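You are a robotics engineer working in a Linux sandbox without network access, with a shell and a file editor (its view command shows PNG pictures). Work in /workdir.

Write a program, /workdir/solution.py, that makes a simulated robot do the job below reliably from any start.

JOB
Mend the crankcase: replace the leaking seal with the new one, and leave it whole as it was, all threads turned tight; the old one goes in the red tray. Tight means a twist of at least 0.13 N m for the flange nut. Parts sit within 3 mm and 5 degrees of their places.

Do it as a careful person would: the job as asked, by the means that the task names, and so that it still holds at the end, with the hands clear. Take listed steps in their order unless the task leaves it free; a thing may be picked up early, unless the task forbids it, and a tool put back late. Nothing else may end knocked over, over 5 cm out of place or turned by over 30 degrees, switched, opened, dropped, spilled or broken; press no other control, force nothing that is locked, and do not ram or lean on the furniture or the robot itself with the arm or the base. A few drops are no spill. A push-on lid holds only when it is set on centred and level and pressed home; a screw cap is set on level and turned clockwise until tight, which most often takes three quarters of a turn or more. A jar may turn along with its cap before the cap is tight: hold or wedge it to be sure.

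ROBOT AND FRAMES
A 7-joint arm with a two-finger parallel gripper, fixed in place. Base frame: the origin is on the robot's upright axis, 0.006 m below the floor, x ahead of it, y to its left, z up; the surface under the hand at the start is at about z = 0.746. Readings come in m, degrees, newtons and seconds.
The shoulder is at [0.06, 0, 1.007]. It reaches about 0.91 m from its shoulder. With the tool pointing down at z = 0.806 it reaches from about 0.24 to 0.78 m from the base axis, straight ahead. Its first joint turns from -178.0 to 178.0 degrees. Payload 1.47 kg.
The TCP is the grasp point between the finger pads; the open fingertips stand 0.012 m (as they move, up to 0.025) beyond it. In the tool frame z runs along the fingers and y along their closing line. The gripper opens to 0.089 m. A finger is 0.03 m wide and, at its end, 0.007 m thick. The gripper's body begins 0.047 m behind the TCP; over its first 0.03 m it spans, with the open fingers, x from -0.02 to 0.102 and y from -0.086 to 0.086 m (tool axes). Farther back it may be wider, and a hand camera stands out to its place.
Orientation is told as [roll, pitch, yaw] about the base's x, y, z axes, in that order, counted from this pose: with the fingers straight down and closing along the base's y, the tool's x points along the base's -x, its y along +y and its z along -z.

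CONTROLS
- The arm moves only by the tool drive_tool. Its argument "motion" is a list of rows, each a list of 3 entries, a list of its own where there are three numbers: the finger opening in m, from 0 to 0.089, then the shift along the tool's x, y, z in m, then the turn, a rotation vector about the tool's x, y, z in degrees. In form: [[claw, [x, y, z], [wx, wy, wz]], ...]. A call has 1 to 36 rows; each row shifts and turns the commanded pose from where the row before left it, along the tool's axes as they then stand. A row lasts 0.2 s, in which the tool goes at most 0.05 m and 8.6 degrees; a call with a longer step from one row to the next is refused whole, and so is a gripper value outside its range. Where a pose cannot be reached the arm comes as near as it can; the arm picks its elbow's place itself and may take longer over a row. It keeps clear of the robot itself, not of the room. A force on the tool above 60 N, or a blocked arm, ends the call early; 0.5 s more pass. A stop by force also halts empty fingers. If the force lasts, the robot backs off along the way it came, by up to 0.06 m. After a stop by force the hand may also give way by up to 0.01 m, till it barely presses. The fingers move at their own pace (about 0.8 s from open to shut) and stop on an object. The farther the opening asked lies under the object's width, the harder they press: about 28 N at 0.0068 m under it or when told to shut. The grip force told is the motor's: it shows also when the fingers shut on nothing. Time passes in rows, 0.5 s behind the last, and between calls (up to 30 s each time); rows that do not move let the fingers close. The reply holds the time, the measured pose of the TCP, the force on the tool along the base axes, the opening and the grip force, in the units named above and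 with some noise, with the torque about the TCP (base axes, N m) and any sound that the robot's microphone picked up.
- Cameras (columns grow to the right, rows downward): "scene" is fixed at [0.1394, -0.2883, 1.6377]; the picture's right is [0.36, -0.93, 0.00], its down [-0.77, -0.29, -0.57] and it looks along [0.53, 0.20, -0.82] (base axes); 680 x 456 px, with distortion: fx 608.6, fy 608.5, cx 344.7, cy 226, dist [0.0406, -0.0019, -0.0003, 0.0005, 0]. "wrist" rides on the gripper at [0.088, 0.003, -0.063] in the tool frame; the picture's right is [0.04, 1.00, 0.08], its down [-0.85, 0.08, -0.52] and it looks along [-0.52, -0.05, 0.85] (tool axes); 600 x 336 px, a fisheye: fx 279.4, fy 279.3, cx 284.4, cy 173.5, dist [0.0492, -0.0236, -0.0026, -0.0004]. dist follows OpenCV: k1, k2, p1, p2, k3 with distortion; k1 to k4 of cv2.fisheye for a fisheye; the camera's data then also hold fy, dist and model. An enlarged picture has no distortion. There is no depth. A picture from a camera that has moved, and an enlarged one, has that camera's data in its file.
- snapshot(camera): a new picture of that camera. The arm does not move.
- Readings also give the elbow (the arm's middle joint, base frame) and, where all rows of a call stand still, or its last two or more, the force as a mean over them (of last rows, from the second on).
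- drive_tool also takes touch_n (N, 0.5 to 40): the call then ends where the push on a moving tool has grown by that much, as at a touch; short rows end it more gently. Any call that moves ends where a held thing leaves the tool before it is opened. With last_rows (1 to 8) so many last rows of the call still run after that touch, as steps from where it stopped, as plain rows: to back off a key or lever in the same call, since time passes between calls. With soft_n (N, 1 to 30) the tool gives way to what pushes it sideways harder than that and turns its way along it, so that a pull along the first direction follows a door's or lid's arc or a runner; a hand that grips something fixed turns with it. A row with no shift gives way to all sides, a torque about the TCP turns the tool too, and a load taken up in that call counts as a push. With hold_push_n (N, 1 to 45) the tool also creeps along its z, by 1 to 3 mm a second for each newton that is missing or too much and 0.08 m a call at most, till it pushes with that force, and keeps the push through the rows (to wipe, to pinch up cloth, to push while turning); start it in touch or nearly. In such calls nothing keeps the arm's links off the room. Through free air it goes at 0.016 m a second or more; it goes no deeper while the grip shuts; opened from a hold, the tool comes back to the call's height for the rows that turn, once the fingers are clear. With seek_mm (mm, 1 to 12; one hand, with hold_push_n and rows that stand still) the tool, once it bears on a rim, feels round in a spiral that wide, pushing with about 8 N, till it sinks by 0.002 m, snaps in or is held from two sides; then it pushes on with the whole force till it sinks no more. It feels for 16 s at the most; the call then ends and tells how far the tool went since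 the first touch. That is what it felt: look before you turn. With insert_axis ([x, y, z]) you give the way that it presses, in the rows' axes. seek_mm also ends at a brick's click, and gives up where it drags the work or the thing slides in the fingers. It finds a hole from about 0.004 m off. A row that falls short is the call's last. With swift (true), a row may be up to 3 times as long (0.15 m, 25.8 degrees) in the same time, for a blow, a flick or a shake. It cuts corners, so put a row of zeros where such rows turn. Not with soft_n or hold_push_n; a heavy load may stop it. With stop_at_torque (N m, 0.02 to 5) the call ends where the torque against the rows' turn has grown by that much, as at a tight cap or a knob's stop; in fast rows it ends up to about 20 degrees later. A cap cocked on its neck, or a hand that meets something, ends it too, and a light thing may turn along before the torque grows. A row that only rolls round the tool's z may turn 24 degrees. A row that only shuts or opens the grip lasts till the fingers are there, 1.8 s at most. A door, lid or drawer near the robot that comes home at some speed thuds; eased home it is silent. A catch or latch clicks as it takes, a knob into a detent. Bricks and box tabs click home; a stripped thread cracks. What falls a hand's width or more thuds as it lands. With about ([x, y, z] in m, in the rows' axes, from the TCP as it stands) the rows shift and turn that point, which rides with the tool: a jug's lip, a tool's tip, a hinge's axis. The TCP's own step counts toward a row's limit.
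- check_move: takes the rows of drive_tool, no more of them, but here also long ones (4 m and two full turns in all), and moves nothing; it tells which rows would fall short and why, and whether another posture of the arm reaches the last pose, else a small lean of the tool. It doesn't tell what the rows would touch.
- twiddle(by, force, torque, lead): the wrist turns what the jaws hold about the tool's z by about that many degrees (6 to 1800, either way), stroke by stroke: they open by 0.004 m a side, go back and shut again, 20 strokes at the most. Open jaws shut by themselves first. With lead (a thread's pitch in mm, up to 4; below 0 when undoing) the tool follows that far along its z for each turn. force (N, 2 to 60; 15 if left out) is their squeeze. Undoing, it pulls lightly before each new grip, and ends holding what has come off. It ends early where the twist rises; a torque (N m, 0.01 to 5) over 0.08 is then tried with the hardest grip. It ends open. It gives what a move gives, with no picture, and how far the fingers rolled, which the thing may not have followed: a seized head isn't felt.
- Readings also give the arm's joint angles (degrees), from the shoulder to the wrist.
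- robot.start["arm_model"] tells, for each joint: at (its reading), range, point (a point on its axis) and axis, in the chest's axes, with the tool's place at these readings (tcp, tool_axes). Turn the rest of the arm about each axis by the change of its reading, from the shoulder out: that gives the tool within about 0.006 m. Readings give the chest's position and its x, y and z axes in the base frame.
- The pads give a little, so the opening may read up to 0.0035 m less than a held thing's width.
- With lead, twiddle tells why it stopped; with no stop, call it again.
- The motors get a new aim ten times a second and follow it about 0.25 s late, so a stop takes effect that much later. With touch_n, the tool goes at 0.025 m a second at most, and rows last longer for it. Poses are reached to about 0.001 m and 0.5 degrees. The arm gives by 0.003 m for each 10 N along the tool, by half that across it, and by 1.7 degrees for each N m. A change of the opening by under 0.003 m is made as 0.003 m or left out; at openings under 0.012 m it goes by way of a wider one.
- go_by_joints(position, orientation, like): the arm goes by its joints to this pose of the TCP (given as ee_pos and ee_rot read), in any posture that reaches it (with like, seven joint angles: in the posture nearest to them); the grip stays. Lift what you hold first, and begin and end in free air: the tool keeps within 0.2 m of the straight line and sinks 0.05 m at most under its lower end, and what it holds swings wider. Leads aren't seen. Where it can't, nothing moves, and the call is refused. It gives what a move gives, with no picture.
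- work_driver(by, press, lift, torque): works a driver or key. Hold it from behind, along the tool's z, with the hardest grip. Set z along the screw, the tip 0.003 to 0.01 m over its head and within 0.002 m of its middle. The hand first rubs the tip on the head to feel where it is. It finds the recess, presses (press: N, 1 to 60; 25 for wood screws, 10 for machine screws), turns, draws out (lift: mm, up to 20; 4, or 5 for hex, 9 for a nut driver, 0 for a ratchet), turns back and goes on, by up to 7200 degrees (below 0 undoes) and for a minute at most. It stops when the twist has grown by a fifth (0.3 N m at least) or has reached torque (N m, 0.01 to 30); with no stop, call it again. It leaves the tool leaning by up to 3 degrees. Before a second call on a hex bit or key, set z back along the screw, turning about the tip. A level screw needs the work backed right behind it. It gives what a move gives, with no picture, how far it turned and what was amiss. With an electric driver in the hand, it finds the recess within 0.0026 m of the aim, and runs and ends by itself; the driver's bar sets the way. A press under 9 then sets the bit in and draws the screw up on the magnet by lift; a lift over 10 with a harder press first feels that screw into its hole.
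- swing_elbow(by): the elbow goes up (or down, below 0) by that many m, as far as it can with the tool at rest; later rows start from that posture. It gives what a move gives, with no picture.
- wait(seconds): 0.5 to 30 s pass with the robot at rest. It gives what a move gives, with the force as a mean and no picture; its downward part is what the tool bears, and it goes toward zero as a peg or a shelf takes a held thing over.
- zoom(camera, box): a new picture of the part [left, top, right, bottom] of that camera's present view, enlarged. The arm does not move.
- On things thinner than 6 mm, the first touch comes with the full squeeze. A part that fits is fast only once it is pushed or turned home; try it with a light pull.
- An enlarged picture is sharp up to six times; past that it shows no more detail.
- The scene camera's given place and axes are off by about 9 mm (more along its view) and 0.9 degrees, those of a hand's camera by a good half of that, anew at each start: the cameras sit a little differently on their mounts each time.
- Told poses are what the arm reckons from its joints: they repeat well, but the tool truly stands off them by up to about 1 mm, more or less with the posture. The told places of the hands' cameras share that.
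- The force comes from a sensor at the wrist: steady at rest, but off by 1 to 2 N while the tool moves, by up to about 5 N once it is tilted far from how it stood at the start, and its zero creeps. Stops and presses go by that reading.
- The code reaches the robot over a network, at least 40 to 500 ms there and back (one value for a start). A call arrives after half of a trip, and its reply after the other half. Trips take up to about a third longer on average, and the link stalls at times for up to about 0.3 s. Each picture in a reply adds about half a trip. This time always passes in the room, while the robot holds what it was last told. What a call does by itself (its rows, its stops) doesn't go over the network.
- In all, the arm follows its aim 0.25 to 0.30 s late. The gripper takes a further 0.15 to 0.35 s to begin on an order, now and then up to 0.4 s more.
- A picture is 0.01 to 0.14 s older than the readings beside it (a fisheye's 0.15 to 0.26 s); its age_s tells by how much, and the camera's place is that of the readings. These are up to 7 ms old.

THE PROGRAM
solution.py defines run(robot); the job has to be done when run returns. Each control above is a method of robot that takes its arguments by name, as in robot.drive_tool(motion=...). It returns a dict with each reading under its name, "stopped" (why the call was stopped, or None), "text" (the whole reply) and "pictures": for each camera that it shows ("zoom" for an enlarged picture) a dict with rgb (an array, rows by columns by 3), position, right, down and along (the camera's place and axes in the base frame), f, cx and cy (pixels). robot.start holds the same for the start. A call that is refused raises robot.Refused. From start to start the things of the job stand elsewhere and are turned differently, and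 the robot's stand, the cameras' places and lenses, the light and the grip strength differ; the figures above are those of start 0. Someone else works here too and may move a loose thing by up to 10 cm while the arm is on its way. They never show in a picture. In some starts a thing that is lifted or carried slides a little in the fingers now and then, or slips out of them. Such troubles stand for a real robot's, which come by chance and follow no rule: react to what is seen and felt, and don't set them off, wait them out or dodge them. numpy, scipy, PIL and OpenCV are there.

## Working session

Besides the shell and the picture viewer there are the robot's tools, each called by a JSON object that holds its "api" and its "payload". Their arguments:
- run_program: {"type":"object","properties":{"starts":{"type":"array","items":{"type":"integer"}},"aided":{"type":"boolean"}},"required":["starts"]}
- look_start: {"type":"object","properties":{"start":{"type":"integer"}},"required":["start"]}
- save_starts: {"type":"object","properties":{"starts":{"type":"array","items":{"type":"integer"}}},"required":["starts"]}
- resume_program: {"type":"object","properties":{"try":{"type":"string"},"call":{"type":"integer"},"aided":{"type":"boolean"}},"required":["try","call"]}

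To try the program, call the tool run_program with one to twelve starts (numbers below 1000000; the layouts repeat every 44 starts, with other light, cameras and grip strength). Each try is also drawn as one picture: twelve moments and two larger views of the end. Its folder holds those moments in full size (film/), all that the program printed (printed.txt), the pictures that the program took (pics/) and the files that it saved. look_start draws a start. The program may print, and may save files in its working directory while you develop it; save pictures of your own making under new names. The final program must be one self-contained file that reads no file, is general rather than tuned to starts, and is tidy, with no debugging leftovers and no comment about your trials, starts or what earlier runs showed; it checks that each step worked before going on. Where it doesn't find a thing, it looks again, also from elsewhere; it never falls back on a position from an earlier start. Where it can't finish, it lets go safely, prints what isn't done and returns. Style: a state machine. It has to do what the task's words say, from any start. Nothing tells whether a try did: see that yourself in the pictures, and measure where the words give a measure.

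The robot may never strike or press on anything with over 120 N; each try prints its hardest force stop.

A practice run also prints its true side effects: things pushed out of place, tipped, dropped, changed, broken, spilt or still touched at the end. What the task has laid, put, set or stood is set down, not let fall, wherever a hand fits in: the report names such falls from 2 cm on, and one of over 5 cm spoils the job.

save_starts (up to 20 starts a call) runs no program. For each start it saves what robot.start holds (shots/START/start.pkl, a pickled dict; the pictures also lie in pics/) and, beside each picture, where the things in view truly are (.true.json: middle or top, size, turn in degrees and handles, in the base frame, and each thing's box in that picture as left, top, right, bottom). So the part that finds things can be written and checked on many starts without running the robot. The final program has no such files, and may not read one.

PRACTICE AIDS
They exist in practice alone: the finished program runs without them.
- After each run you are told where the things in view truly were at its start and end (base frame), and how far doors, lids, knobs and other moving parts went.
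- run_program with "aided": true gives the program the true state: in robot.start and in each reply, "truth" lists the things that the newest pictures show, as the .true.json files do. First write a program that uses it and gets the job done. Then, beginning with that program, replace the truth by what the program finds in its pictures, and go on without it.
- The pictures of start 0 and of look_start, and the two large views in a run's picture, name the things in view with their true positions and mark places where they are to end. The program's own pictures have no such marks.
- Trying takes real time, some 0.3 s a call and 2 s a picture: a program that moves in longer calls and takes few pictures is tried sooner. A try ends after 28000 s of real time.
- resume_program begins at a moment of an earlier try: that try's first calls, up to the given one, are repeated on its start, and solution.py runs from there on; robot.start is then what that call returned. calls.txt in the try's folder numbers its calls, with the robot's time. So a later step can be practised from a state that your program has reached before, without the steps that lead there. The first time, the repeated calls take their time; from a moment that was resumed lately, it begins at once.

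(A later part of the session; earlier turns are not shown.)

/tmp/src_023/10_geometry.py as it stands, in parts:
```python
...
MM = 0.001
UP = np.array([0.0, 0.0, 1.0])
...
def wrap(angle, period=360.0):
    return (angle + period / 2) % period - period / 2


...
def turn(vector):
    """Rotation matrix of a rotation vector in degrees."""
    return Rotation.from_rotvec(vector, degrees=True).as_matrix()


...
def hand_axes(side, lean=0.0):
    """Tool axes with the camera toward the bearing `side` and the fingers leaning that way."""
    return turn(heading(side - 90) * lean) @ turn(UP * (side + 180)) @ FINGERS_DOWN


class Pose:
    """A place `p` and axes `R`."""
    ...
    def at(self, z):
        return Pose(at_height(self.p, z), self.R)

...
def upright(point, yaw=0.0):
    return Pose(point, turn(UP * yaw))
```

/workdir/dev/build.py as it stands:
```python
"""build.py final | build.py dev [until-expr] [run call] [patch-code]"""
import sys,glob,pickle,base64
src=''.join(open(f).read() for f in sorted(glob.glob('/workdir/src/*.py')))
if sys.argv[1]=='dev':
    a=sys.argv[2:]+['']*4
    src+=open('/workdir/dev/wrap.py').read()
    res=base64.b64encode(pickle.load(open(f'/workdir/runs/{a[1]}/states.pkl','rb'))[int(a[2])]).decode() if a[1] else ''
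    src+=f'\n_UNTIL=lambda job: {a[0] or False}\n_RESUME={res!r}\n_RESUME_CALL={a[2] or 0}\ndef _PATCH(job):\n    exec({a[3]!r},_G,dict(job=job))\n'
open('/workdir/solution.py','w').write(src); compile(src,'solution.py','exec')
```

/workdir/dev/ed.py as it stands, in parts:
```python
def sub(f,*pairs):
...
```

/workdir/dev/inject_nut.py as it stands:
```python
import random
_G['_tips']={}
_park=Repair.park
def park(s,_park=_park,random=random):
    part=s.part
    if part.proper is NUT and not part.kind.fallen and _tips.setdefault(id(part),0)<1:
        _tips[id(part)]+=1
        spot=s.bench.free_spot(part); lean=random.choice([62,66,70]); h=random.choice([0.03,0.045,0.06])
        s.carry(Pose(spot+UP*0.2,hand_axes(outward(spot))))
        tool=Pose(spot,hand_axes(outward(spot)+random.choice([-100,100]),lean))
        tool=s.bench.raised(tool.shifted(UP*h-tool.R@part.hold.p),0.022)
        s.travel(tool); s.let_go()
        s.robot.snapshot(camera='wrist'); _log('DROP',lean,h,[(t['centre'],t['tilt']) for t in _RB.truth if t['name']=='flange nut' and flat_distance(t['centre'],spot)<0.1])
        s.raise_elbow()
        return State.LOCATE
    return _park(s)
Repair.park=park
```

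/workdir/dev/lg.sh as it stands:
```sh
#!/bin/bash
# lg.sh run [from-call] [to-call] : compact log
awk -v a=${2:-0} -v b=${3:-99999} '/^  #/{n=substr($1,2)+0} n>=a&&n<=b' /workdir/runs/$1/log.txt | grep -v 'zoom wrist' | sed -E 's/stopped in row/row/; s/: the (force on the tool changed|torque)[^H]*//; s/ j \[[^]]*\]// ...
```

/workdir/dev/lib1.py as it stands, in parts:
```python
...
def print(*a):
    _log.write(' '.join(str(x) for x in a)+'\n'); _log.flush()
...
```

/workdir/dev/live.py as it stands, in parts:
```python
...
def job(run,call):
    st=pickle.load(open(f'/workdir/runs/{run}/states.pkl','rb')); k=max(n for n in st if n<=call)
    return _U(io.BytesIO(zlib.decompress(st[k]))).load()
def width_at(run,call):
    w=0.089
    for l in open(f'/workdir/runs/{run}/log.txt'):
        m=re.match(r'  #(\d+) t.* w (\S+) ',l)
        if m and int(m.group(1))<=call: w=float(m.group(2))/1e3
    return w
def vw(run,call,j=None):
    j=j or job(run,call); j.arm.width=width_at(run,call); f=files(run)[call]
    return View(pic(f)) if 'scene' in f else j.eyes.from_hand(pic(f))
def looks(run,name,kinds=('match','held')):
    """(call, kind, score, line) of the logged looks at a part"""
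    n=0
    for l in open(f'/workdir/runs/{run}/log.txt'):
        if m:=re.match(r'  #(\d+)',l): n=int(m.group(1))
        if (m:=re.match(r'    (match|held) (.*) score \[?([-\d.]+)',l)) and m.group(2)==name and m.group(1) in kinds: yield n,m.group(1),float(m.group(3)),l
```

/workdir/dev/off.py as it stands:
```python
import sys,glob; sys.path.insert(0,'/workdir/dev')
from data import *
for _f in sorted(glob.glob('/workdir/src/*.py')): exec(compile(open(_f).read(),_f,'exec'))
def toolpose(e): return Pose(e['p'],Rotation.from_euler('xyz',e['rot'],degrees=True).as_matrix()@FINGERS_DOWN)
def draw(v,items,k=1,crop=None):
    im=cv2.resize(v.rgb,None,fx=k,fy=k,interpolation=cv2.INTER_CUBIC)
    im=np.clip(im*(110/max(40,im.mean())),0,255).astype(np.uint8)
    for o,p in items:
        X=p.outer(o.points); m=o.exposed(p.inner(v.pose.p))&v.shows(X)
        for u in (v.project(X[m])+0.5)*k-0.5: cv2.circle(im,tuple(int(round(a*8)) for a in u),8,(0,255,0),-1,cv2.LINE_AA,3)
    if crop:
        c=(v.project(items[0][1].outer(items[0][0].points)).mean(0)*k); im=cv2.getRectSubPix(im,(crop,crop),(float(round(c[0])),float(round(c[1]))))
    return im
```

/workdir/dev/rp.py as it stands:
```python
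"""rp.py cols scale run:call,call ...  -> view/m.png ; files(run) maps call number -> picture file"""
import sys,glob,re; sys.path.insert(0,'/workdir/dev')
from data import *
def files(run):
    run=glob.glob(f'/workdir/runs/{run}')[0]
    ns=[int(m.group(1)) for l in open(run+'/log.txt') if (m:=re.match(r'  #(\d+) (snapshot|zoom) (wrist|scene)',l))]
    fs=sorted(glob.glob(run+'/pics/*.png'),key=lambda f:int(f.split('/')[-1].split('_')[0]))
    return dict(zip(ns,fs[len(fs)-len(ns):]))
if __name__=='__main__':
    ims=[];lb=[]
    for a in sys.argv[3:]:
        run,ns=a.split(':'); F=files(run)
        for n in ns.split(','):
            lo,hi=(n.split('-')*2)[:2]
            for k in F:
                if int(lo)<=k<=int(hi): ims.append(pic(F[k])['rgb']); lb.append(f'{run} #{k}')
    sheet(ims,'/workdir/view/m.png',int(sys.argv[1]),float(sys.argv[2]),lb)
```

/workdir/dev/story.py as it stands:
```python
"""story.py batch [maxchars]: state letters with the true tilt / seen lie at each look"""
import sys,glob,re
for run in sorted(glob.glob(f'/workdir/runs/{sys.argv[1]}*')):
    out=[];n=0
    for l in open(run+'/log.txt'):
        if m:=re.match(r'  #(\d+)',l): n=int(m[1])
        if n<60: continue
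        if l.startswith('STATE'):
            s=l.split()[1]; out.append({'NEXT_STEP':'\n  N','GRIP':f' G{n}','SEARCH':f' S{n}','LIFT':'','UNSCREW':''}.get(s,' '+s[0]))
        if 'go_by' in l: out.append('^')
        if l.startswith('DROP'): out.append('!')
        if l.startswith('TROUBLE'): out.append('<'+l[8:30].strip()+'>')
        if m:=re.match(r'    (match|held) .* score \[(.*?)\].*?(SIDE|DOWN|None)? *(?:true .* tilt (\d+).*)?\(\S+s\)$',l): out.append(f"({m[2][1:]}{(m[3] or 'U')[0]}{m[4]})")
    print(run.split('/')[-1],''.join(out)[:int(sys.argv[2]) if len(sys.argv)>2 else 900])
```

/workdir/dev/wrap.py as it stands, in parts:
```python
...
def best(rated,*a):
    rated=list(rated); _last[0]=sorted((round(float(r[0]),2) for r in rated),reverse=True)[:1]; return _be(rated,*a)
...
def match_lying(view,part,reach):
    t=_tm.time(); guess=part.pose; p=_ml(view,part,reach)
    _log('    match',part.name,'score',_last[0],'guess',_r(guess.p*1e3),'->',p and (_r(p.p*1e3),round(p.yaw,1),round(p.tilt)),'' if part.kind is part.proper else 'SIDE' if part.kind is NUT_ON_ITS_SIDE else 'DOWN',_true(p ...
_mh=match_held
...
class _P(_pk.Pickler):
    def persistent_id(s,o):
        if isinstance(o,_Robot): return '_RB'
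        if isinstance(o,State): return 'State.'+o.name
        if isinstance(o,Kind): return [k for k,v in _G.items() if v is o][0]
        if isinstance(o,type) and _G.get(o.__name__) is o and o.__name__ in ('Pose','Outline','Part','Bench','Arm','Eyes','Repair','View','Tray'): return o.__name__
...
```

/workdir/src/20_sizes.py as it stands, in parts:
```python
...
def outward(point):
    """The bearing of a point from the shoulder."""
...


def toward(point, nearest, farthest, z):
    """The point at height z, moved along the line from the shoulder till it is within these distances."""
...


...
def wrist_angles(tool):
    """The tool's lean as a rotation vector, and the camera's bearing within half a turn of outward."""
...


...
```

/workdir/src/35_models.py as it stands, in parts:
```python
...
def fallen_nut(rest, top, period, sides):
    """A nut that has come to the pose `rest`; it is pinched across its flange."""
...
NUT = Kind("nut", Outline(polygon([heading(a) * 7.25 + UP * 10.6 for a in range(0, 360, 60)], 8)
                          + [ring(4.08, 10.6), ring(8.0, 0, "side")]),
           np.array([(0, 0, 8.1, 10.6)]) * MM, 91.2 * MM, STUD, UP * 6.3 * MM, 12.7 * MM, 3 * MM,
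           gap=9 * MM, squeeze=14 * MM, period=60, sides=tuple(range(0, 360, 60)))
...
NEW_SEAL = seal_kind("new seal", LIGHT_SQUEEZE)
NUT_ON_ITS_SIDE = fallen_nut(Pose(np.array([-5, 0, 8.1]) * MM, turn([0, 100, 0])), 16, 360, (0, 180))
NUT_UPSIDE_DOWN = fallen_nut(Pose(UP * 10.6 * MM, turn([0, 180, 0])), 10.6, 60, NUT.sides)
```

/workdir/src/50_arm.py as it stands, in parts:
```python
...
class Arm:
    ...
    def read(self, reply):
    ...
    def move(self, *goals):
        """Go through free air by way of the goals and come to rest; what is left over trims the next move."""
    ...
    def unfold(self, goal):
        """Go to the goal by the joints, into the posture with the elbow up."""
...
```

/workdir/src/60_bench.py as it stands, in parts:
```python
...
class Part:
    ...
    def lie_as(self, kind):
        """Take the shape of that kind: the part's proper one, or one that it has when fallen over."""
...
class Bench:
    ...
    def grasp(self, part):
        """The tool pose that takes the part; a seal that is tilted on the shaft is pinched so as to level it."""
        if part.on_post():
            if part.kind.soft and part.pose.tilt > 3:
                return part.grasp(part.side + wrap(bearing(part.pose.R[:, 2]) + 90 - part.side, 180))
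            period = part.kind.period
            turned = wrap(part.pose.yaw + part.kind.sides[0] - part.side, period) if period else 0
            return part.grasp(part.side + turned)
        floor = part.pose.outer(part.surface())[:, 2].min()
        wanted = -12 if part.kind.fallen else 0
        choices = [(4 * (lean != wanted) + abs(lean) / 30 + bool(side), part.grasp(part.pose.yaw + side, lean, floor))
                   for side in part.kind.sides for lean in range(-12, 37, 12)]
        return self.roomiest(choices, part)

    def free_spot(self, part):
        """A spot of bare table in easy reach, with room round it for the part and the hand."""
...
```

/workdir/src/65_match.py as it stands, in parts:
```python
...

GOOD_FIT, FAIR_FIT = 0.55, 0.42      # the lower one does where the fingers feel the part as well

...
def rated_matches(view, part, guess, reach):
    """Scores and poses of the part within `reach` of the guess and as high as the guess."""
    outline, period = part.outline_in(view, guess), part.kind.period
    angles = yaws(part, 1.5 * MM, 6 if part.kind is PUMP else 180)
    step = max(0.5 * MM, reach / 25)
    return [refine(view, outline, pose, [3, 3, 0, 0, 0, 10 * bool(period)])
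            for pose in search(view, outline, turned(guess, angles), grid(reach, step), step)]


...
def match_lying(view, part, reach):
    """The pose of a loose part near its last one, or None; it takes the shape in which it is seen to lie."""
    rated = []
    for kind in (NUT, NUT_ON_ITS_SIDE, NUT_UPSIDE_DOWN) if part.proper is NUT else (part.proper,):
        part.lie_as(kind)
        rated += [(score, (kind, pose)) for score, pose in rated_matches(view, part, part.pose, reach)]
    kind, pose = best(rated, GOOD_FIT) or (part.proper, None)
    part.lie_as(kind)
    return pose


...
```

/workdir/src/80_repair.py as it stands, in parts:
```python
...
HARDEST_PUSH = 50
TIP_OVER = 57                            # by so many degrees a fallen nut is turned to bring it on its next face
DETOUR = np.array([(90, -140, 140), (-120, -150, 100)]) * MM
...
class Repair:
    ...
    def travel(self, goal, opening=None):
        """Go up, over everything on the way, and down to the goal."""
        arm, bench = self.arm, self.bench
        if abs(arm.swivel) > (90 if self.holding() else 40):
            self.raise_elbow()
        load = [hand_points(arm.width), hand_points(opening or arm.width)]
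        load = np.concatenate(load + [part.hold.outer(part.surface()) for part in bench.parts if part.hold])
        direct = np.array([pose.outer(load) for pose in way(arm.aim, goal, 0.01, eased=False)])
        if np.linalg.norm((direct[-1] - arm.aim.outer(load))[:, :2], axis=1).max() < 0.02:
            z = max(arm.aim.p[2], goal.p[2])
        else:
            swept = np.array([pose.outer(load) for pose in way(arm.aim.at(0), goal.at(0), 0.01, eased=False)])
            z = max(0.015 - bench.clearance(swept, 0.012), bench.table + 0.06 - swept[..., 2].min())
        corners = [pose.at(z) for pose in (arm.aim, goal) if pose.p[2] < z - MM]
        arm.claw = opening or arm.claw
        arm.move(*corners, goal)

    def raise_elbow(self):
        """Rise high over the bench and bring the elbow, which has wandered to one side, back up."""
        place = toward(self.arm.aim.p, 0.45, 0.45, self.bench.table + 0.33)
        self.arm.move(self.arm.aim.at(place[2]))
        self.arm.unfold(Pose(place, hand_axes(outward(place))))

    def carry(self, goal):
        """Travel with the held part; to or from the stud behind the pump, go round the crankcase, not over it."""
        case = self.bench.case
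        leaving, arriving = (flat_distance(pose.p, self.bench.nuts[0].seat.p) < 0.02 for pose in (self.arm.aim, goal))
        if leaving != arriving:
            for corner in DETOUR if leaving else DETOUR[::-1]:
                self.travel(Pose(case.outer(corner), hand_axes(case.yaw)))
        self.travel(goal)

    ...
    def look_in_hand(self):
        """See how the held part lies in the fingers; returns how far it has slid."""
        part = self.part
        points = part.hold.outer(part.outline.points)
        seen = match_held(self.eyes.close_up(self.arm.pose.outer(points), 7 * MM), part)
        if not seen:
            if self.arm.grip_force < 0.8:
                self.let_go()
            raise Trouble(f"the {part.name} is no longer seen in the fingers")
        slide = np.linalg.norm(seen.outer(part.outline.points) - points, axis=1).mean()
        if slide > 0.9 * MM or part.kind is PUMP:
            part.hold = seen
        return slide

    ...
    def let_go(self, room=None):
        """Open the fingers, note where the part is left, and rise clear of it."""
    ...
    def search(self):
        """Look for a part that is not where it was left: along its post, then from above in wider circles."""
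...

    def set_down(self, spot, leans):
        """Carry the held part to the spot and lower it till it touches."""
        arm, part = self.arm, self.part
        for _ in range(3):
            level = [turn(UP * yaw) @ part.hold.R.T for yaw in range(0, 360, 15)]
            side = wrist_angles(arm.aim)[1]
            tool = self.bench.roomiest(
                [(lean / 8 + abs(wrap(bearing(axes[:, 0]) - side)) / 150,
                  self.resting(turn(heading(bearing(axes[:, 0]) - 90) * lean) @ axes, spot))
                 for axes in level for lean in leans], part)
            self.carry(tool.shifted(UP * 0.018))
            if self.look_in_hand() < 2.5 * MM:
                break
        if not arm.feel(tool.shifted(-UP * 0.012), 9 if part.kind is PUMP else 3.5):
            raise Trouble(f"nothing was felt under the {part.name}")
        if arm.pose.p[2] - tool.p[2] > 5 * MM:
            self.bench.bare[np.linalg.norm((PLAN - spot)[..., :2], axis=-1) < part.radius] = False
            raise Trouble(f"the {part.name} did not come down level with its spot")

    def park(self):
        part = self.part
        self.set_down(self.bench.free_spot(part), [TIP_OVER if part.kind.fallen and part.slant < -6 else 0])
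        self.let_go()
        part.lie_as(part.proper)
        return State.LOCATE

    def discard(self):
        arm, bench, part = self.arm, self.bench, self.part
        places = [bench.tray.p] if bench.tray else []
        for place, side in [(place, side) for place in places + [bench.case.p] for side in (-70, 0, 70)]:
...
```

```bash
cd /workdir && dev/lg.sh 032_start116 186 190 | cut -c1-170; dev/lg.sh 032_start116 122 132 | cut -c1-150;  dev/lg.sh 032_start114 88 93 | cut -c1-150; grep -h "match nut" runs/032_start116/log.txt | tail -2 | grep -oE "\([0-9.]+s\)"; grep -h "case" runs/032_start11[46]/log.txt | grep -oE "case.*"; cd dev; cat > t_nut.py <<'E'
from live import *
ims=[]
for run,call,c in [('032_start116',188,(432,-8)),('032_start114',107,(442,7)),('032_start115',245,(236,-381))]:
    j=job(run,call); fs=files(run); v=vw(run,call,j); g=upright([c[0]*MM,c[1]*MM,j.bench.table]); part=j.part; part.lie_as(NUT_ON_ITS_SIDE)
    s,p=max(rated_matches(v,part,g,0.008),key=lambda r:r[0]); ims.append(draw(v,[(part.outline,p)],2.5,400))
cv2.imwrite('../view/m.png',np.hstack(ims)[...,::-1])
E
python3 t_nut.py
```

```text
 match nut score [0.64] guess [432.0,-5.0,733.1] -> ([433.0,-8.6,733.1],142.9,0) SIDE true [432.0,-8.0] foot 0.729 tilt 97 yaw 46.0
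STATE LOCATE nut PARK call 186 t 832.0
 #187 t841 10 [436.7,-4.9,801.2] [0.2,-11.9,179.9] F [0.1,0.4,-0.6] T 0.04 w 25.5 0.0
 match nut score [0.61] guess [432.0,-5.0,733.1] -> ([433.0,-8.7,733.1],144.4,0) SIDE true [432.0,-8.0] foot 0.729 tilt 97 yaw 46.0
STATE GRIP nut PARK call 188 t 840.9
 #189 t855 36 [429.5,-5.8,811.3] [0.0,-12.0,-35.6] F [0.4,0.2,-0.6] T -0.01 w 25.5 0.0
 #190 t857 3 [429.0,-6.4,801.7] [-0.1,-12.0,-35.6] F [0.3,0.4,-0.9] T -0.03 w 25.5 0.1
 #122 t506 go_by 0 [503.5,-77.5,1062.4] [0.1,-0.1,169.9] F [0.5,0.4,-0.5] T 0.0 w 25.2 0.1
 #123 t508 3 [503.2,-77.3,1062.8] [0.1,0.0,170.0] F [0.5,0.3,-0.4] T 0.0 w 25.2 0.0
 #124 t514 29 [417.7,-66.2,801.4] [0.2,-12.1,88.0] F [0.6,0.0,-0.3] T 0.02 w 25.2 0.1
 #125 t517 9 {'touch': 7} [418.3,-65.8,760.9] [0.2,-12.1,88.0] F [-0.3,0.1,0.1] T -0.01 w 25.2 0.0
 #126 t520 2 [417.9,-65.8,761.0] [0.1,-12.1,87.5] F [0.1,0.3,-0.3] T 0.0 w 15.6 28.1
 match nut score [0.57] guess [418.5,-61.4,733.1] -> ([417.9,-61.4,733.1],-93.6,0) true [418.0,-62.0] foot 0.729 tilt 97 yaw 1.0
STATE LIFT nut PARK call 127 t 519.5
 #128 t522 3 [417.9,-65.9,772.3] [0.1,-12.1,87.5] F [0.8,0.2,-0.8] T 0.02 w 15.6 28.0
STATE PARK nut PARK call 128 t 522.3
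 #129 t528 22 [407.4,-76.8,778.6] [-0.1,44.9,91.2] F [-0.6,1.2,0.5] T 0.08 w 15.6 27.6
 held nut score [0.83] d ([-0.02,0.04,0.23],[4.8,3.7,-1.6]) [408.6,-97.8,760.0] true [408.0,-92.0] foot 0.753 tilt 40 yaw -16.0
 #131 t533 15 {'touch': 3.5} [408.1,-77.3,761.4] [-0.1,44.9,91.2] F [-0.5,0.8,0.7] T 0.09 w 15.6 27.6 STOP row 11
 #132 t535 2 [407.9,-77.5,761.4] [-0.1,44.9,91.2] F [-0.7,0.7,0.2] T 0.1 w 25.5 0.0
 #88 t341 3 [460.8,-11.7,781.6] [0.1,-11.9,85.6] F [-0.8,-0.2,0.1] T -0.04 w 16.4 28.2
STATE PARK nut PARK call 88 t 341.1
 #89 t347 22 [446.6,27.9,787.1] [-0.2,45.1,91.3] F [0.0,-1.3,-0.2] T -0.01 w 16.4 27.7
 held nut score [0.87] d ([0.0,-0.08,-0.13],[0.1,-2.0,-0.4]) [447.2,7.5,767.0] true [447.0,13.0] foot 0.762 tilt 46 yaw -88.0
 #91 t351 16 {'touch': 3.5} [446.3,27.6,769.6] [-0.2,45.1,91.4] F [-0.2,-0.8,0.2] T 0.0 w 16.4 27.8 STOP row 12
 #92 t353 2 [446.3,27.5,769.6] [-0.2,45.1,91.3] F [-0.2,-1.1,-0.1] T 0.01 w 25.2 0.2
 #93 t354 4 [446.6,27.4,809.5] [-0.2,45.1,91.3] F [-0.1,-1.0,-0.1] T 0.0 w 25.2 0.1
STATE LOCATE nut PARK call 93 t 354.2
(5.3s)
(5.6s)
case [599.1, 5.4, 741.1] 2.57 scale 0.9947
case [555.2, -159.9, 733.1] -5.98 scale 1.0288
```

View /workdir/view/m.png

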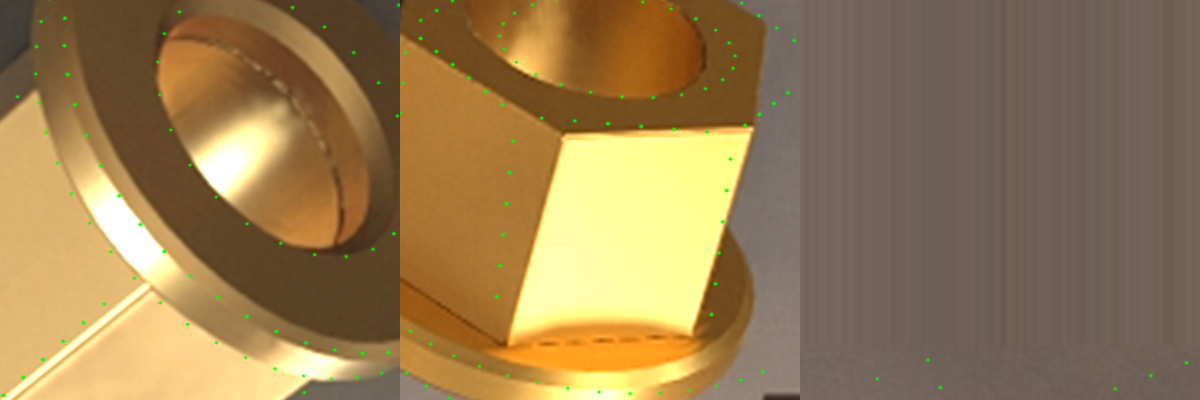

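```bash
cd /workdir && grep -E "^  #(191|204|210) " runs/032_start116/log.txt | cut -c1-200; grep -E "^(191|204)\b" runs/032_start116/calls.txt | cut -c1-200; python3 dev/rp.py 2 0.8 032_start116:175 >/dev/null; ls runs/032_start116/film | tail -4
```

```text
  #191 t860 drive 9 {'touch': 7} [429.6, -5.8, 765.6] [0.3, -12.3, -35.6] F [-0.3, 0.6, 0.4] T -0.02 w 25.5 0.0 j [-22.0, -29.0, -118.0] STOP stopped in row 9: the force on the tool changed by as much
  #204 t915 drive 8 {'touch': 7} [428.9, -5.7, 765.2] [0.0, -12.0, -35.1] F [0.0, 0.5, 0.3] T -0.03 w 25.5 0.0 j [-0.0, -33.0, -116.0] STOP stopped in row 8: the force on the tool changed by as much a
  #210 t932 drive 9 {'touch': 7} [429.7, -5.0, 765.4] [0.2, -12.0, -42.6] F [-0.1, 0.4, 1.1] T -0.04 w 25.5 0.0 j [2.0, -35.0, -106.0] STOP stopped in row 9: the force on the tool changed by as much a
191 860.1 s drive_tool
204 915.3 s drive_tool
08_611s.png
09_769s.png
10_1015s.png
11_1100s.pngTraceback (most recent call last):
  File "/workdir/dev/rp.py", line 17, in <module>
    sheet(ims,'/workdir/view/m.png',int(sys.argv[1]),float(sys.argv[2]),lb)
    ~~~~~^^^^^^^^^^^^^^^^^^^^^^^^^^^^^^^^^^^^^^^^^^^^^^^^^^^^^^^^^^^^^^^^^^
  File "/workdir/dev/data.py", line 14, in sheet
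    H=max(i.shape[0] for i in ims); W=max(i.shape[1] for i in ims); cells=[]
ValueError: max() iterable argument is empty
```

```bash
cd /workdir && python3 - <<'E'
import sys; sys.path.insert(0,'dev')
from ed import sub
sub('35_models.py',
('NUT_ON_ITS_SIDE = ',None),
'''FALLEN_NUTS = [fallen_nut(Pose(np.array([-5, 0, 8]) * MM, turn([0, tilt, 0]) @ turn(UP * roll)), 16, 360, (0, 180))
               for tilt, roll in ((102, 0), (97, 15), (93, 30), (97, 45))]
FALLEN_NUTS += [fallen_nut(Pose(UP * 10.6 * MM, turn([0, 180, 0])), 10.6, 60, NUT.sides)]


''')
sub('65_match.py',
'GOOD_FIT, FAIR_FIT = 0.55, 0.42      # the lower one does where the fingers feel the part as well',
'SURE_FIT, GOOD_FIT, FAIR_FIT = 0.78, 0.55, 0.42    # a fair one does where the fingers feel the part as well',
'''    for kind in (NUT, NUT_ON_ITS_SIDE, NUT_UPSIDE_DOWN) if part.proper is NUT else (part.proper,):
''','''    for kind in [part.proper] + FALLEN_NUTS * (part.proper is NUT):
''',
'''part.pose, reach)]
    kind, pose''','''part.pose, reach)]
        if best(rated, SURE_FIT):
            break
    kind, pose''',
'step = max(0.5 * MM, reach / 25)','step = max(0.5 * MM, reach / (15 if part.kind.fallen else 25))')
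sub('60_bench.py',
'''        wanted = -12 if part.kind.fallen else 0
        choices = [(4 * (lean != wanted) + abs(lean) / 30 + bool(side), part''','''        wanted = -12 if part.kind.fallen else 0
        choices = [(4 * (lean != wanted) + abs(lean) / 30 + bool(side), part''')
sub('80_repair.py',
'TIP_OVER = 57  ','TIP_OVER = 66  ',
'            self.raise_elbow()\n','            self.raise_elbow(goal)\n',
('    def raise_elbow','    def carry'),
'''    def raise_elbow(self, goal):
        """Rise, and go high over the goal in such a way that the elbow, which has wandered aside, comes back up."""
        place = toward(goal.p, 0.4, 0.6, self.bench.table + 0.33)
        self.arm.move(self.arm.aim.at(place[2]))
        self.arm.unfold(Pose(place, hand_axes(wrist_angles(goal)[1])))

''',
'''    def set_down(self, spot, leans):
        """Carry the held part to the spot and lower it till it touches."""''',
'''    def set_down(self, spot, leans=(0,), turns=range(0, 360, 15)):
        """Carry the held part to the spot and lower it, at one of these leans and turns, till it touches."""''',
'for yaw in range(0, 360, 15)]\n            side','for yaw in turns]\n            side',
('    def park(self)','        self.let_go()\n        part.lie_as'),
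'''    def park(self):
        """Set the part down on a free spot; tip a fallen nut over, or else lay it so that it can be tipped."""
        part, spot = self.part, self.bench.free_spot(self.part)
        if not part.kind.fallen:
            self.set_down(spot)
        elif part.slant < -6 and part.hold.R[0, 0] > 0:
            self.set_down(spot, leans=[TIP_OVER])
        else:
            self.set_down(spot, turns=[outward(spot) - 100, outward(spot) + 100])
''')
s=open('dev/wrap.py').read()
s=s.replace("'SIDE' if part.kind is NUT_ON_ITS_SIDE else 'DOWN'","'SIDE' if part.kind.period==360 else 'DOWN'").replace("if isinstance(o,Kind): return","if isinstance(o,Kind) and o.fallen: return 'FALLEN_NUTS[%d]'%FALLEN_NUTS.index(o)\n        if isinstance(o,Kind): return")
open('dev/wrap.py','w').write(s)
E
sed -i 's/s.raise_elbow()/s.raise_elbow(s.arm.aim)/' dev/inject_nut.py
cd dev; cat > t_nut.py <<'E'
from live import *
import time
off.NUT_ON_ITS_SIDE=FALLEN_NUTS[0]; off.NUT_UPSIDE_DOWN=FALLEN_NUTS[4]
for run in ('032_start114','032_start115','032_start116','032_start117'):
    k=0; out=[]
    for n,_,s,l in looks(run,'nut',('match',)):
        g=eval(re.search(r'guess (\[.*?\])',l)[1]); m=re.search(r'true (\[.*?\]).* tilt (\d+)',l)
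        if n<70 or not m or g[2]>780 or width_at(run,n)<0.018: continue
        d=np.hypot(*(np.array(eval(m[1]))-g[:2])); k+=1
        if k>14: break
        j=job(run,n); v=vw(run,n,j); part=j.part; part.pose=upright(np.array(g)*MM); R=[]; t=time.time()
        for kind in [NUT]+FALLEN_NUTS:
            part.lie_as(kind); R.append(int(100*max(s for s,_ in rated_matches(v,part,part.pose,0.015))))
        out.append(f'{m[2]}@{d:.0f}:{R}'.replace(' ',''))
    print(run,*out,round(time.time()-t,1))
E
python3 t_nut.py
```

```text
032_start114 103@20:[32,14,23,13,15,26] 103@2:[32,83,54,34,36,24] 103@2:[28,81,48,47,54,20] 103@3:[33,82,50,31,43,30] 93@5:[35,41,68,72,38,21] 93@2:[35,34,57,70,42,32] 93@10:[37,34,50,74,52,25] 93@253:[18,31,11,22,27,18] 0@41:[39,20,17,16,20,18] 93@9:[32,44,64,69,38,25] 93@6:[35,35,59,69,38,25] 0@60:[45,20,14,20,24,19] 0@36:[11,22,15,10,13,7] 0@37:[9,5,13,10,9,9] 6.3
032_start115 97@20:[25,20,19,22,29,16] 97@1:[22,43,73,55,68,24] 97@1:[29,54,72,51,61,19] 0@14:[97,21,27,41,33,46] 0@0:[97,23,33,29,34,40] 93@37:[1,8,9,6,8,0] 93@3:[36,38,31,71,67,20] 0@163:[11,16,30,20,29,8] 93@194:[15,20,27,31,35,14] 93@104:[39,48,20,18,21,16] 93@7:[36,32,30,74,65,19] 93@194:[17,24,32,29,32,17] 0@24:[11,41,37,23,45,16] 0@35:[8,11,12,13,10,9] 5.9
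032_start116 97@37:[12,4,7,9,7,5] 97@2:[20,53,65,39,44,16] 97@8:[30,56,52,39,43,20] 97@8:[21,52,76,50,54,15] 97@1:[37,55,67,43,38,24] 97@2:[27,40,66,42,44,18] 97@2:[24,51,73,51,53,17] 0@13:[97,35,30,38,30,32] 0@0:[95,27,22,24,23,36] 97@33:[5,5,9,9,11,0] 97@3:[19,53,49,38,68,27] 97@3:[18,49,50,40,67,22] 97@3:[21,56,41,42,71,20] 97@3:[25,52,51,49,71,23] 6.6
032_start117 97@25:[3,13,6,7,8,1] 97@3:[37,50,60,52,63,26] 97@3:[30,58,55,58,81,24] 0@13:[93,19,30,33,28,35] 0@0:[94,26,26,27,27,38] 94@62:[4,6,9,8,2,1] 94@136:[41,18,26,24,19,19] 0@15:[78,39,49,73,51,33] 0@15:[79,38,49,74,52,31] 0@0:[88,31,43,60,59,31] 0@62:[2,0,9,7,8,1] 97@2:[32,71,59,65,84,25] 97@2:[37,65,62,52,73,25] 97@1:[36,69,52,57,81,31] 5.7
```

```bash
cd /workdir
sed -i 's/_tips.setdefault(id(part),0)<1:/_tips.setdefault(id(part),int(part is not s.bench.nuts[0] and random.random()<0.7))<1:/; s/random.choice(\[0.03,0.045,0.06\])/random.choice([0.025,0.03,0.045])/' dev/inject_nut.py
python3 dev/build.py dev "len(job.troubles)>5" "" "" "$(cat dev/inject_nut.py)"
```

```text
(no output)
```

{"api": "run_program", "payload": {"starts": [114,115,118,119,120,121,122,123], "aided": true}}

```text
start 114: the program ran to its end; ended at 1729 s after 569 calls; force stops 0; side effects: none; picture: runs/033_start114/film.png
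truly, at the start (base frame, m): splash shield middle [0.599, 0.005, 0.82], turned -87.0 degrees; three-legged pump middle [0.621, 0.006, 0.865], turned -87.0 degrees; steel spacer middle [0.687, 0.009, 0.828], turned -87.0 degrees; steel spacer middle [0.552, 0.079, 0.828], turned -87.0 degrees; steel spacer middle [0.559, -0.073, 0.828], turned -87.0 degrees; new seal middle [0.679, -0.152, 0.748], turned 27.0 degrees; flange nut middle [0.687, 0.009, 0.837], turned -87.0 degrees; flange nut middle [0.552, 0.079, 0.837], turned -87.0 degrees; flange nut middle [0.559, -0.073, 0.837], turned -87.0 degrees; red tray top [0.668, 0.295, 0.745], turned -67.0 degrees; peg board middle [0.479, 0.207, 0.748], turned -76.0 degrees
truly, at the end (base frame, m): splash shield middle [0.6, 0.005, 0.82], turned -87.0 degrees; three-legged pump middle [0.621, 0.006, 0.865], turned -87.0 degrees; steel spacer middle [0.687, 0.008, 0.828], turned -88.0 degrees; steel spacer middle [0.553, 0.079, 0.828], turned -90.0 degrees; steel spacer middle [0.558, -0.073, 0.828], turned -86.0 degrees; flange nut middle [0.687, 0.009, 0.837], turned 138.0 degrees; flange nut middle [0.552, 0.079, 0.837], turned -45.0 degrees; flange nut middle [0.559, -0.073, 0.837], turned -46.0 degrees; leaking seal middle [0.669, 0.295, 0.752], turned -90.0 degrees; red tray top [0.669, 0.295, 0.745], turned -67.0 degrees; peg board middle [0.479, 0.207, 0.748], turned -76.0 degrees
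Done: the new seal is in, the crankcase is whole and tight, the old seal is in the tray.

start 115: the program ran to its end; ended at 2067 s after 644 calls; force stops 0; side effects: none; picture: runs/033_start115/film.png
truly, at the start (base frame, m): splash shield middle [0.37, -0.469, 0.813], turned -141.0 degrees; three-legged pump middle [0.384, -0.486, 0.858], turned -141.0 degrees; steel spacer middle [0.424, -0.536, 0.821], turned -141.0 degrees; steel spacer middle [0.401, -0.389, 0.821], turned -141.0 degrees; steel spacer middle [0.285, -0.483, 0.821], turned -141.0 degrees; new seal middle [0.397, -0.646, 0.743], turned 117.0 degrees; flange nut middle [0.424, -0.536, 0.83], turned -141.0 degrees; flange nut middle [0.401, -0.389, 0.83], turned -141.0 degrees; flange nut middle [0.285, -0.483, 0.83], turned -141.0 degrees; red tray top [0.512, -0.616, 0.74], turned 92.0 degrees
truly, at the end (base frame, m): splash shield middle [0.371, -0.47, 0.813], turned -141.0 degrees; three-legged pump middle [0.383, -0.487, 0.858], turned -141.0 degrees; steel spacer middle [0.425, -0.537, 0.821], turned -135.0 degrees; steel spacer middle [0.401, -0.389, 0.821], turned -143.0 degrees; steel spacer middle [0.285, -0.484, 0.821], turned 128.0 degrees; flange nut middle [0.424, -0.536, 0.83], turned -110.0 degrees; flange nut middle [0.401, -0.389, 0.83], turned -50.0 degrees; flange nut middle [0.285, -0.483, 0.83], turned -109.0 degrees; leaking seal middle [0.513, -0.619, 0.747], turned -129.0 degrees; red tray top [0.512, -0.616, 0.74], turned 92.0 degrees; peg board middle [0.558, -0.251, 0.743], turned -84.0 degrees
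trouble 324 FIT the part slipped out of the fingers
trouble 378 FIT the part slipped out of the fingers
Done: the new seal is in, the crankcase is whole and tight, the old seal is in the tray.

start 118: the program ran to its end; ended at 1782 s after 625 calls; force stops 0; side effects: none; picture: runs/033_start118/film.png
truly, at the start (base frame, m): splash shield middle [0.661, 0.071, 0.819], turned -76.0 degrees; three-legged pump middle [0.682, 0.076, 0.863], turned -76.0 degrees; steel spacer middle [0.744, 0.092, 0.827], turned -76.0 degrees; steel spacer middle [0.602, 0.133, 0.827], turned -76.0 degrees; steel spacer middle [0.637, -0.011, 0.827], turned -76.0 degrees; new seal middle [0.822, 0.191, 0.749], turned 30.0 degrees; flange nut middle [0.744, 0.092, 0.836], turned -76.0 degrees; flange nut middle [0.602, 0.133, 0.836], turned -76.0 degrees; flange nut middle [0.637, -0.011, 0.836], turned -76.0 degrees; red tray top [0.659, 0.351, 0.747], turned -86.0 degrees; peg board middle [0.506, 0.307, 0.75], turned -119.0 degrees
truly, at the end (base frame, m): splash shield middle [0.66, 0.071, 0.819], turned -76.0 degrees; three-legged pump middle [0.682, 0.077, 0.863], turned -77.0 degrees; steel spacer middle [0.744, 0.092, 0.827], turned -77.0 degrees; steel spacer middle [0.602, 0.133, 0.827], turned -81.0 degrees; steel spacer middle [0.637, -0.011, 0.827], turned 179.0 degrees; flange nut middle [0.744, 0.092, 0.836], turned 42.0 degrees; flange nut middle [0.602, 0.133, 0.836], turned -75.0 degrees; flange nut middle [0.637, -0.011, 0.836], turned -140.0 degrees; leaking seal middle [0.659, 0.352, 0.753], turned -90.0 degrees; red tray top [0.659, 0.351, 0.747], turned -86.0 degrees; peg board middle [0.506, 0.307, 0.75], turned -119.0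 degrees
Done: the new seal is in, the crankcase is whole and tight, the old seal is in the tray.

start 119: the program ran to its end; ended at 2076 s after 647 calls; force stops 0; side effects: none; picture: runs/033_start119/film.png
truly, at the start (base frame, m): splash shield middle [0.641, -0.204, 0.828], turned -103.0 degrees; three-legged pump middle [0.663, -0.209, 0.874], turned -103.0 degrees; steel spacer middle [0.728, -0.225, 0.836], turned -103.0 degrees; steel spacer middle [0.616, -0.119, 0.836], turned -103.0 degrees; steel spacer middle [0.58, -0.269, 0.836], turned -103.0 degrees; new seal middle [0.613, -0.376, 0.755], turned -80.0 degrees; flange nut middle [0.728, -0.225, 0.845], turned -103.0 degrees; flange nut middle [0.616, -0.119, 0.845], turned -103.0 degrees; flange nut middle [0.58, -0.269, 0.845], turned -103.0 degrees; red tray top [0.775, 0.017, 0.752], turned -113.0 degrees
truly, at the end (base frame, m): splash shield middle [0.641, -0.205, 0.828], turned -92.0 degrees; three-legged pump middle [0.663, -0.209, 0.874], turned -104.0 degrees; steel spacer middle [0.727, -0.225, 0.836], turned -103.0 degrees; steel spacer middle [0.616, -0.119, 0.836], turned -104.0 degrees; steel spacer middle [0.58, -0.27, 0.836], turned -101.0 degrees; flange nut middle [0.728, -0.225, 0.846], turned 31.0 degrees; flange nut middle [0.616, -0.119, 0.846], turned 88.0 degrees; flange nut middle [0.58, -0.269, 0.846], turned -93.0 degrees; leaking seal middle [0.776, 0.017, 0.759], turned -120.0 degrees; red tray top [0.775, 0.017, 0.752], turned -113.0 degrees; peg board middle [0.622, 0.05, 0.756], turned -119.0 degrees
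trouble 300 GRIP the part slipped out of the fingers
Done: the new seal is in, the crankcase is whole and tight, the old seal is in the tray.

start 120: the program ran to its end; ended at 1895 s after 606 calls; force stops 0; side effects: none; picture: runs/033_start120/film.png
truly, at the start (base frame, m): splash shield middle [0.608, 0.105, 0.821], turned -79.0 degrees; three-legged pump middle [0.63, 0.109, 0.868], turned -79.0 degrees; steel spacer middle [0.697, 0.122, 0.829], turned -79.0 degrees; steel spacer middle [0.548, 0.174, 0.829], turned -79.0 degrees; steel spacer middle [0.578, 0.018, 0.829], turned -79.0 degrees; new seal middle [0.775, -0.008, 0.746], turned 162.0 degrees; flange nut middle [0.697, 0.122, 0.839], turned -79.0 degrees; flange nut middle [0.548, 0.174, 0.839], turned -79.0 degrees; flange nut middle [0.578, 0.018, 0.839], turned -79.0 degrees; red tray top [0.641, 0.342, 0.743], turned -73.0 degrees
truly, at the end (base frame, m): splash shield middle [0.608, 0.105, 0.821], turned -66.0 degrees; three-legged pump middle [0.63, 0.109, 0.868], turned -79.0 degrees; steel spacer middle [0.698, 0.122, 0.829], turned -80.0 degrees; steel spacer middle [0.548, 0.174, 0.829], turned -85.0 degrees; steel spacer middle [0.578, 0.018, 0.829], turned -75.0 degrees; flange nut middle [0.697, 0.122, 0.839], turned 68.0 degrees; flange nut middle [0.548, 0.174, 0.839], turned 123.0 degrees; flange nut middle [0.578, 0.018, 0.839], turned 6.0 degrees; leaking seal middle [0.642, 0.343, 0.75], turned -90.0 degrees; red tray top [0.641, 0.342, 0.743], turned -73.0 degrees; peg board middle [0.5, 0.324, 0.746], turned -91.0 degrees
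trouble 317 FIT the part slipped out of the fingers
Done: the new seal is in, the crankcase is whole and tight, the old seal is in the tray.

start 121: the program ran to its end; ended at 2386 s after 676 calls; force stops 0; side effects: none; picture: runs/033_start121/film.png
truly, at the start (base frame, m): splash shield middle [0.596, -0.149, 0.827], turned -101.0 degrees; three-legged pump middle [0.618, -0.153, 0.874], turned -101.0 degrees; steel spacer middle [0.684, -0.166, 0.836], turned -101.0 degrees; steel spacer middle [0.566, -0.064, 0.836], turned -101.0 degrees; steel spacer middle [0.537, -0.217, 0.836], turned -101.0 degrees; new seal middle [0.803, -0.214, 0.753], turned 126.0 degrees; flange nut middle [0.684, -0.166, 0.845], turned -101.0 degrees; flange nut middle [0.566, -0.064, 0.845], turned -101.0 degrees; flange nut middle [0.537, -0.217, 0.845], turned -101.0 degrees; red tray top [0.733, 0.071, 0.751], turned -108.0 degrees; peg board middle [0.601, 0.118, 0.754], turned -119.0 degrees
truly, at the end (base frame, m): splash shield middle [0.597, -0.149, 0.827], turned -101.0 degrees; three-legged pump middle [0.618, -0.154, 0.874], turned -101.0 degrees; steel spacer middle [0.685, -0.167, 0.836], turned -101.0 degrees; steel spacer middle [0.567, -0.064, 0.836], turned -106.0 degrees; steel spacer middle [0.536, -0.218, 0.836], turned -96.0 degrees; flange nut middle [0.684, -0.166, 0.845], turned -47.0 degrees; flange nut middle [0.566, -0.064, 0.845], turned -169.0 degrees; flange nut middle [0.537, -0.217, 0.845], turned 13.0 degrees; leaking seal middle [0.735, 0.072, 0.757], turned -120.0 degrees; red tray top [0.734, 0.071, 0.751], turned -108.0 degrees; peg board middle [0.601, 0.118, 0.754], turned -119.0 degrees
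trouble 95 PARK the part slipped out of the fingers
Done: the new seal is in, the crankcase is whole and tight, the old seal is in the tray.

start 122: the program ran to its end; ended at 2149 s after 664 calls; force stops 0; side effects: none; picture: runs/033_start122/film.png
truly, at the start (base frame, m): splash shield middle [0.59, 0.127, 0.819], turned -76.0 degrees; three-legged pump middle [0.61, 0.132, 0.863], turned -76.0 degrees; steel spacer middle [0.673, 0.148, 0.827], turned -76.0 degrees; steel spacer middle [0.53, 0.189, 0.827], turned -76.0 degrees; steel spacer middle [0.566, 0.045, 0.827], turned -76.0 degrees; new seal middle [0.456, 0.2, 0.749], turned 166.0 degrees; flange nut middle [0.673, 0.148, 0.836], turned -76.0 degrees; flange nut middle [0.53, 0.189, 0.836], turned -76.0 degrees; flange nut middle [0.566, 0.045, 0.836], turned -76.0 degrees; red tray top [0.607, 0.362, 0.746], turned -68.0 degrees; peg board middle [0.439, 0.34, 0.749], turned -39.0 degrees; red tray middle [0.607, 0.362, 0.752], turned -68.0 degrees
truly, at the end (base frame, m): splash shield middle [0.59, 0.127, 0.819], turned -77.0 degrees; three-legged pump middle [0.611, 0.132, 0.863], turned -76.0 degrees; steel spacer middle [0.673, 0.147, 0.827], turned -77.0 degrees; steel spacer middle [0.53, 0.19, 0.827], turned -79.0 degrees; steel spacer middle [0.567, 0.045, 0.827], turned -74.0 degrees; flange nut middle [0.673, 0.148, 0.836], turned -172.0 degrees; flange nut middle [0.53, 0.189, 0.836], turned 8.0 degrees; flange nut middle [0.566, 0.045, 0.836], turned 128.0 degrees; leaking seal middle [0.607, 0.362, 0.752], turned -75.0 degrees; red tray top [0.608, 0.363, 0.746], turned -68.0 degrees; peg board middle [0.439, 0.34, 0.749], turned -39.0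 degrees
Done: the new seal is in, the crankcase is whole and tight, the old seal is in the tray.

start 123: the program ran to its end; ended at 1807 s after 595 calls; force stops 0; side effects: none; picture: runs/033_start123/film.png
truly, at the start (base frame, m): splash shield middle [0.609, 0.104, 0.816], turned -80.0 degrees; three-legged pump middle [0.631, 0.108, 0.862], turned -80.0 degrees; steel spacer middle [0.697, 0.12, 0.824], turned -80.0 degrees; steel spacer middle [0.55, 0.173, 0.824], turned -80.0 degrees; steel spacer middle [0.578, 0.019, 0.824], turned -80.0 degrees; new seal middle [0.668, -0.038, 0.742], turned 175.0 degrees; flange nut middle [0.697, 0.12, 0.833], turned -80.0 degrees; flange nut middle [0.55, 0.173, 0.833], turned -80.0 degrees; flange nut middle [0.578, 0.019, 0.833], turned -80.0 degrees; red tray top [0.671, 0.326, 0.739], turned -73.0 degrees
truly, at the end (base frame, m): splash shield middle [0.608, 0.105, 0.816], turned -89.0 degrees; three-legged pump middle [0.631, 0.108, 0.862], turned -80.0 degrees; steel spacer middle [0.697, 0.121, 0.824], turned -91.0 degrees; steel spacer middle [0.549, 0.173, 0.824], turned -85.0 degrees; steel spacer middle [0.579, 0.019, 0.824], turned -79.0 degrees; flange nut middle [0.697, 0.12, 0.833], turned 131.0 degrees; flange nut middle [0.55, 0.173, 0.833], turned -51.0 degrees; flange nut middle [0.578, 0.019, 0.833], turned -49.0 degrees; leaking seal middle [0.669, 0.328, 0.746], turned -90.0 degrees; red tray top [0.671, 0.326, 0.739], turned -73.0 degrees
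trouble 80 PARK the part slipped out of the fingers
trouble 234 PARK the part slipped out of the fingers
trouble 267 GRIP the part slipped out of the fingers
Done: the new seal is in, the crankcase is whole and tight, the old seal is in the tray.
```

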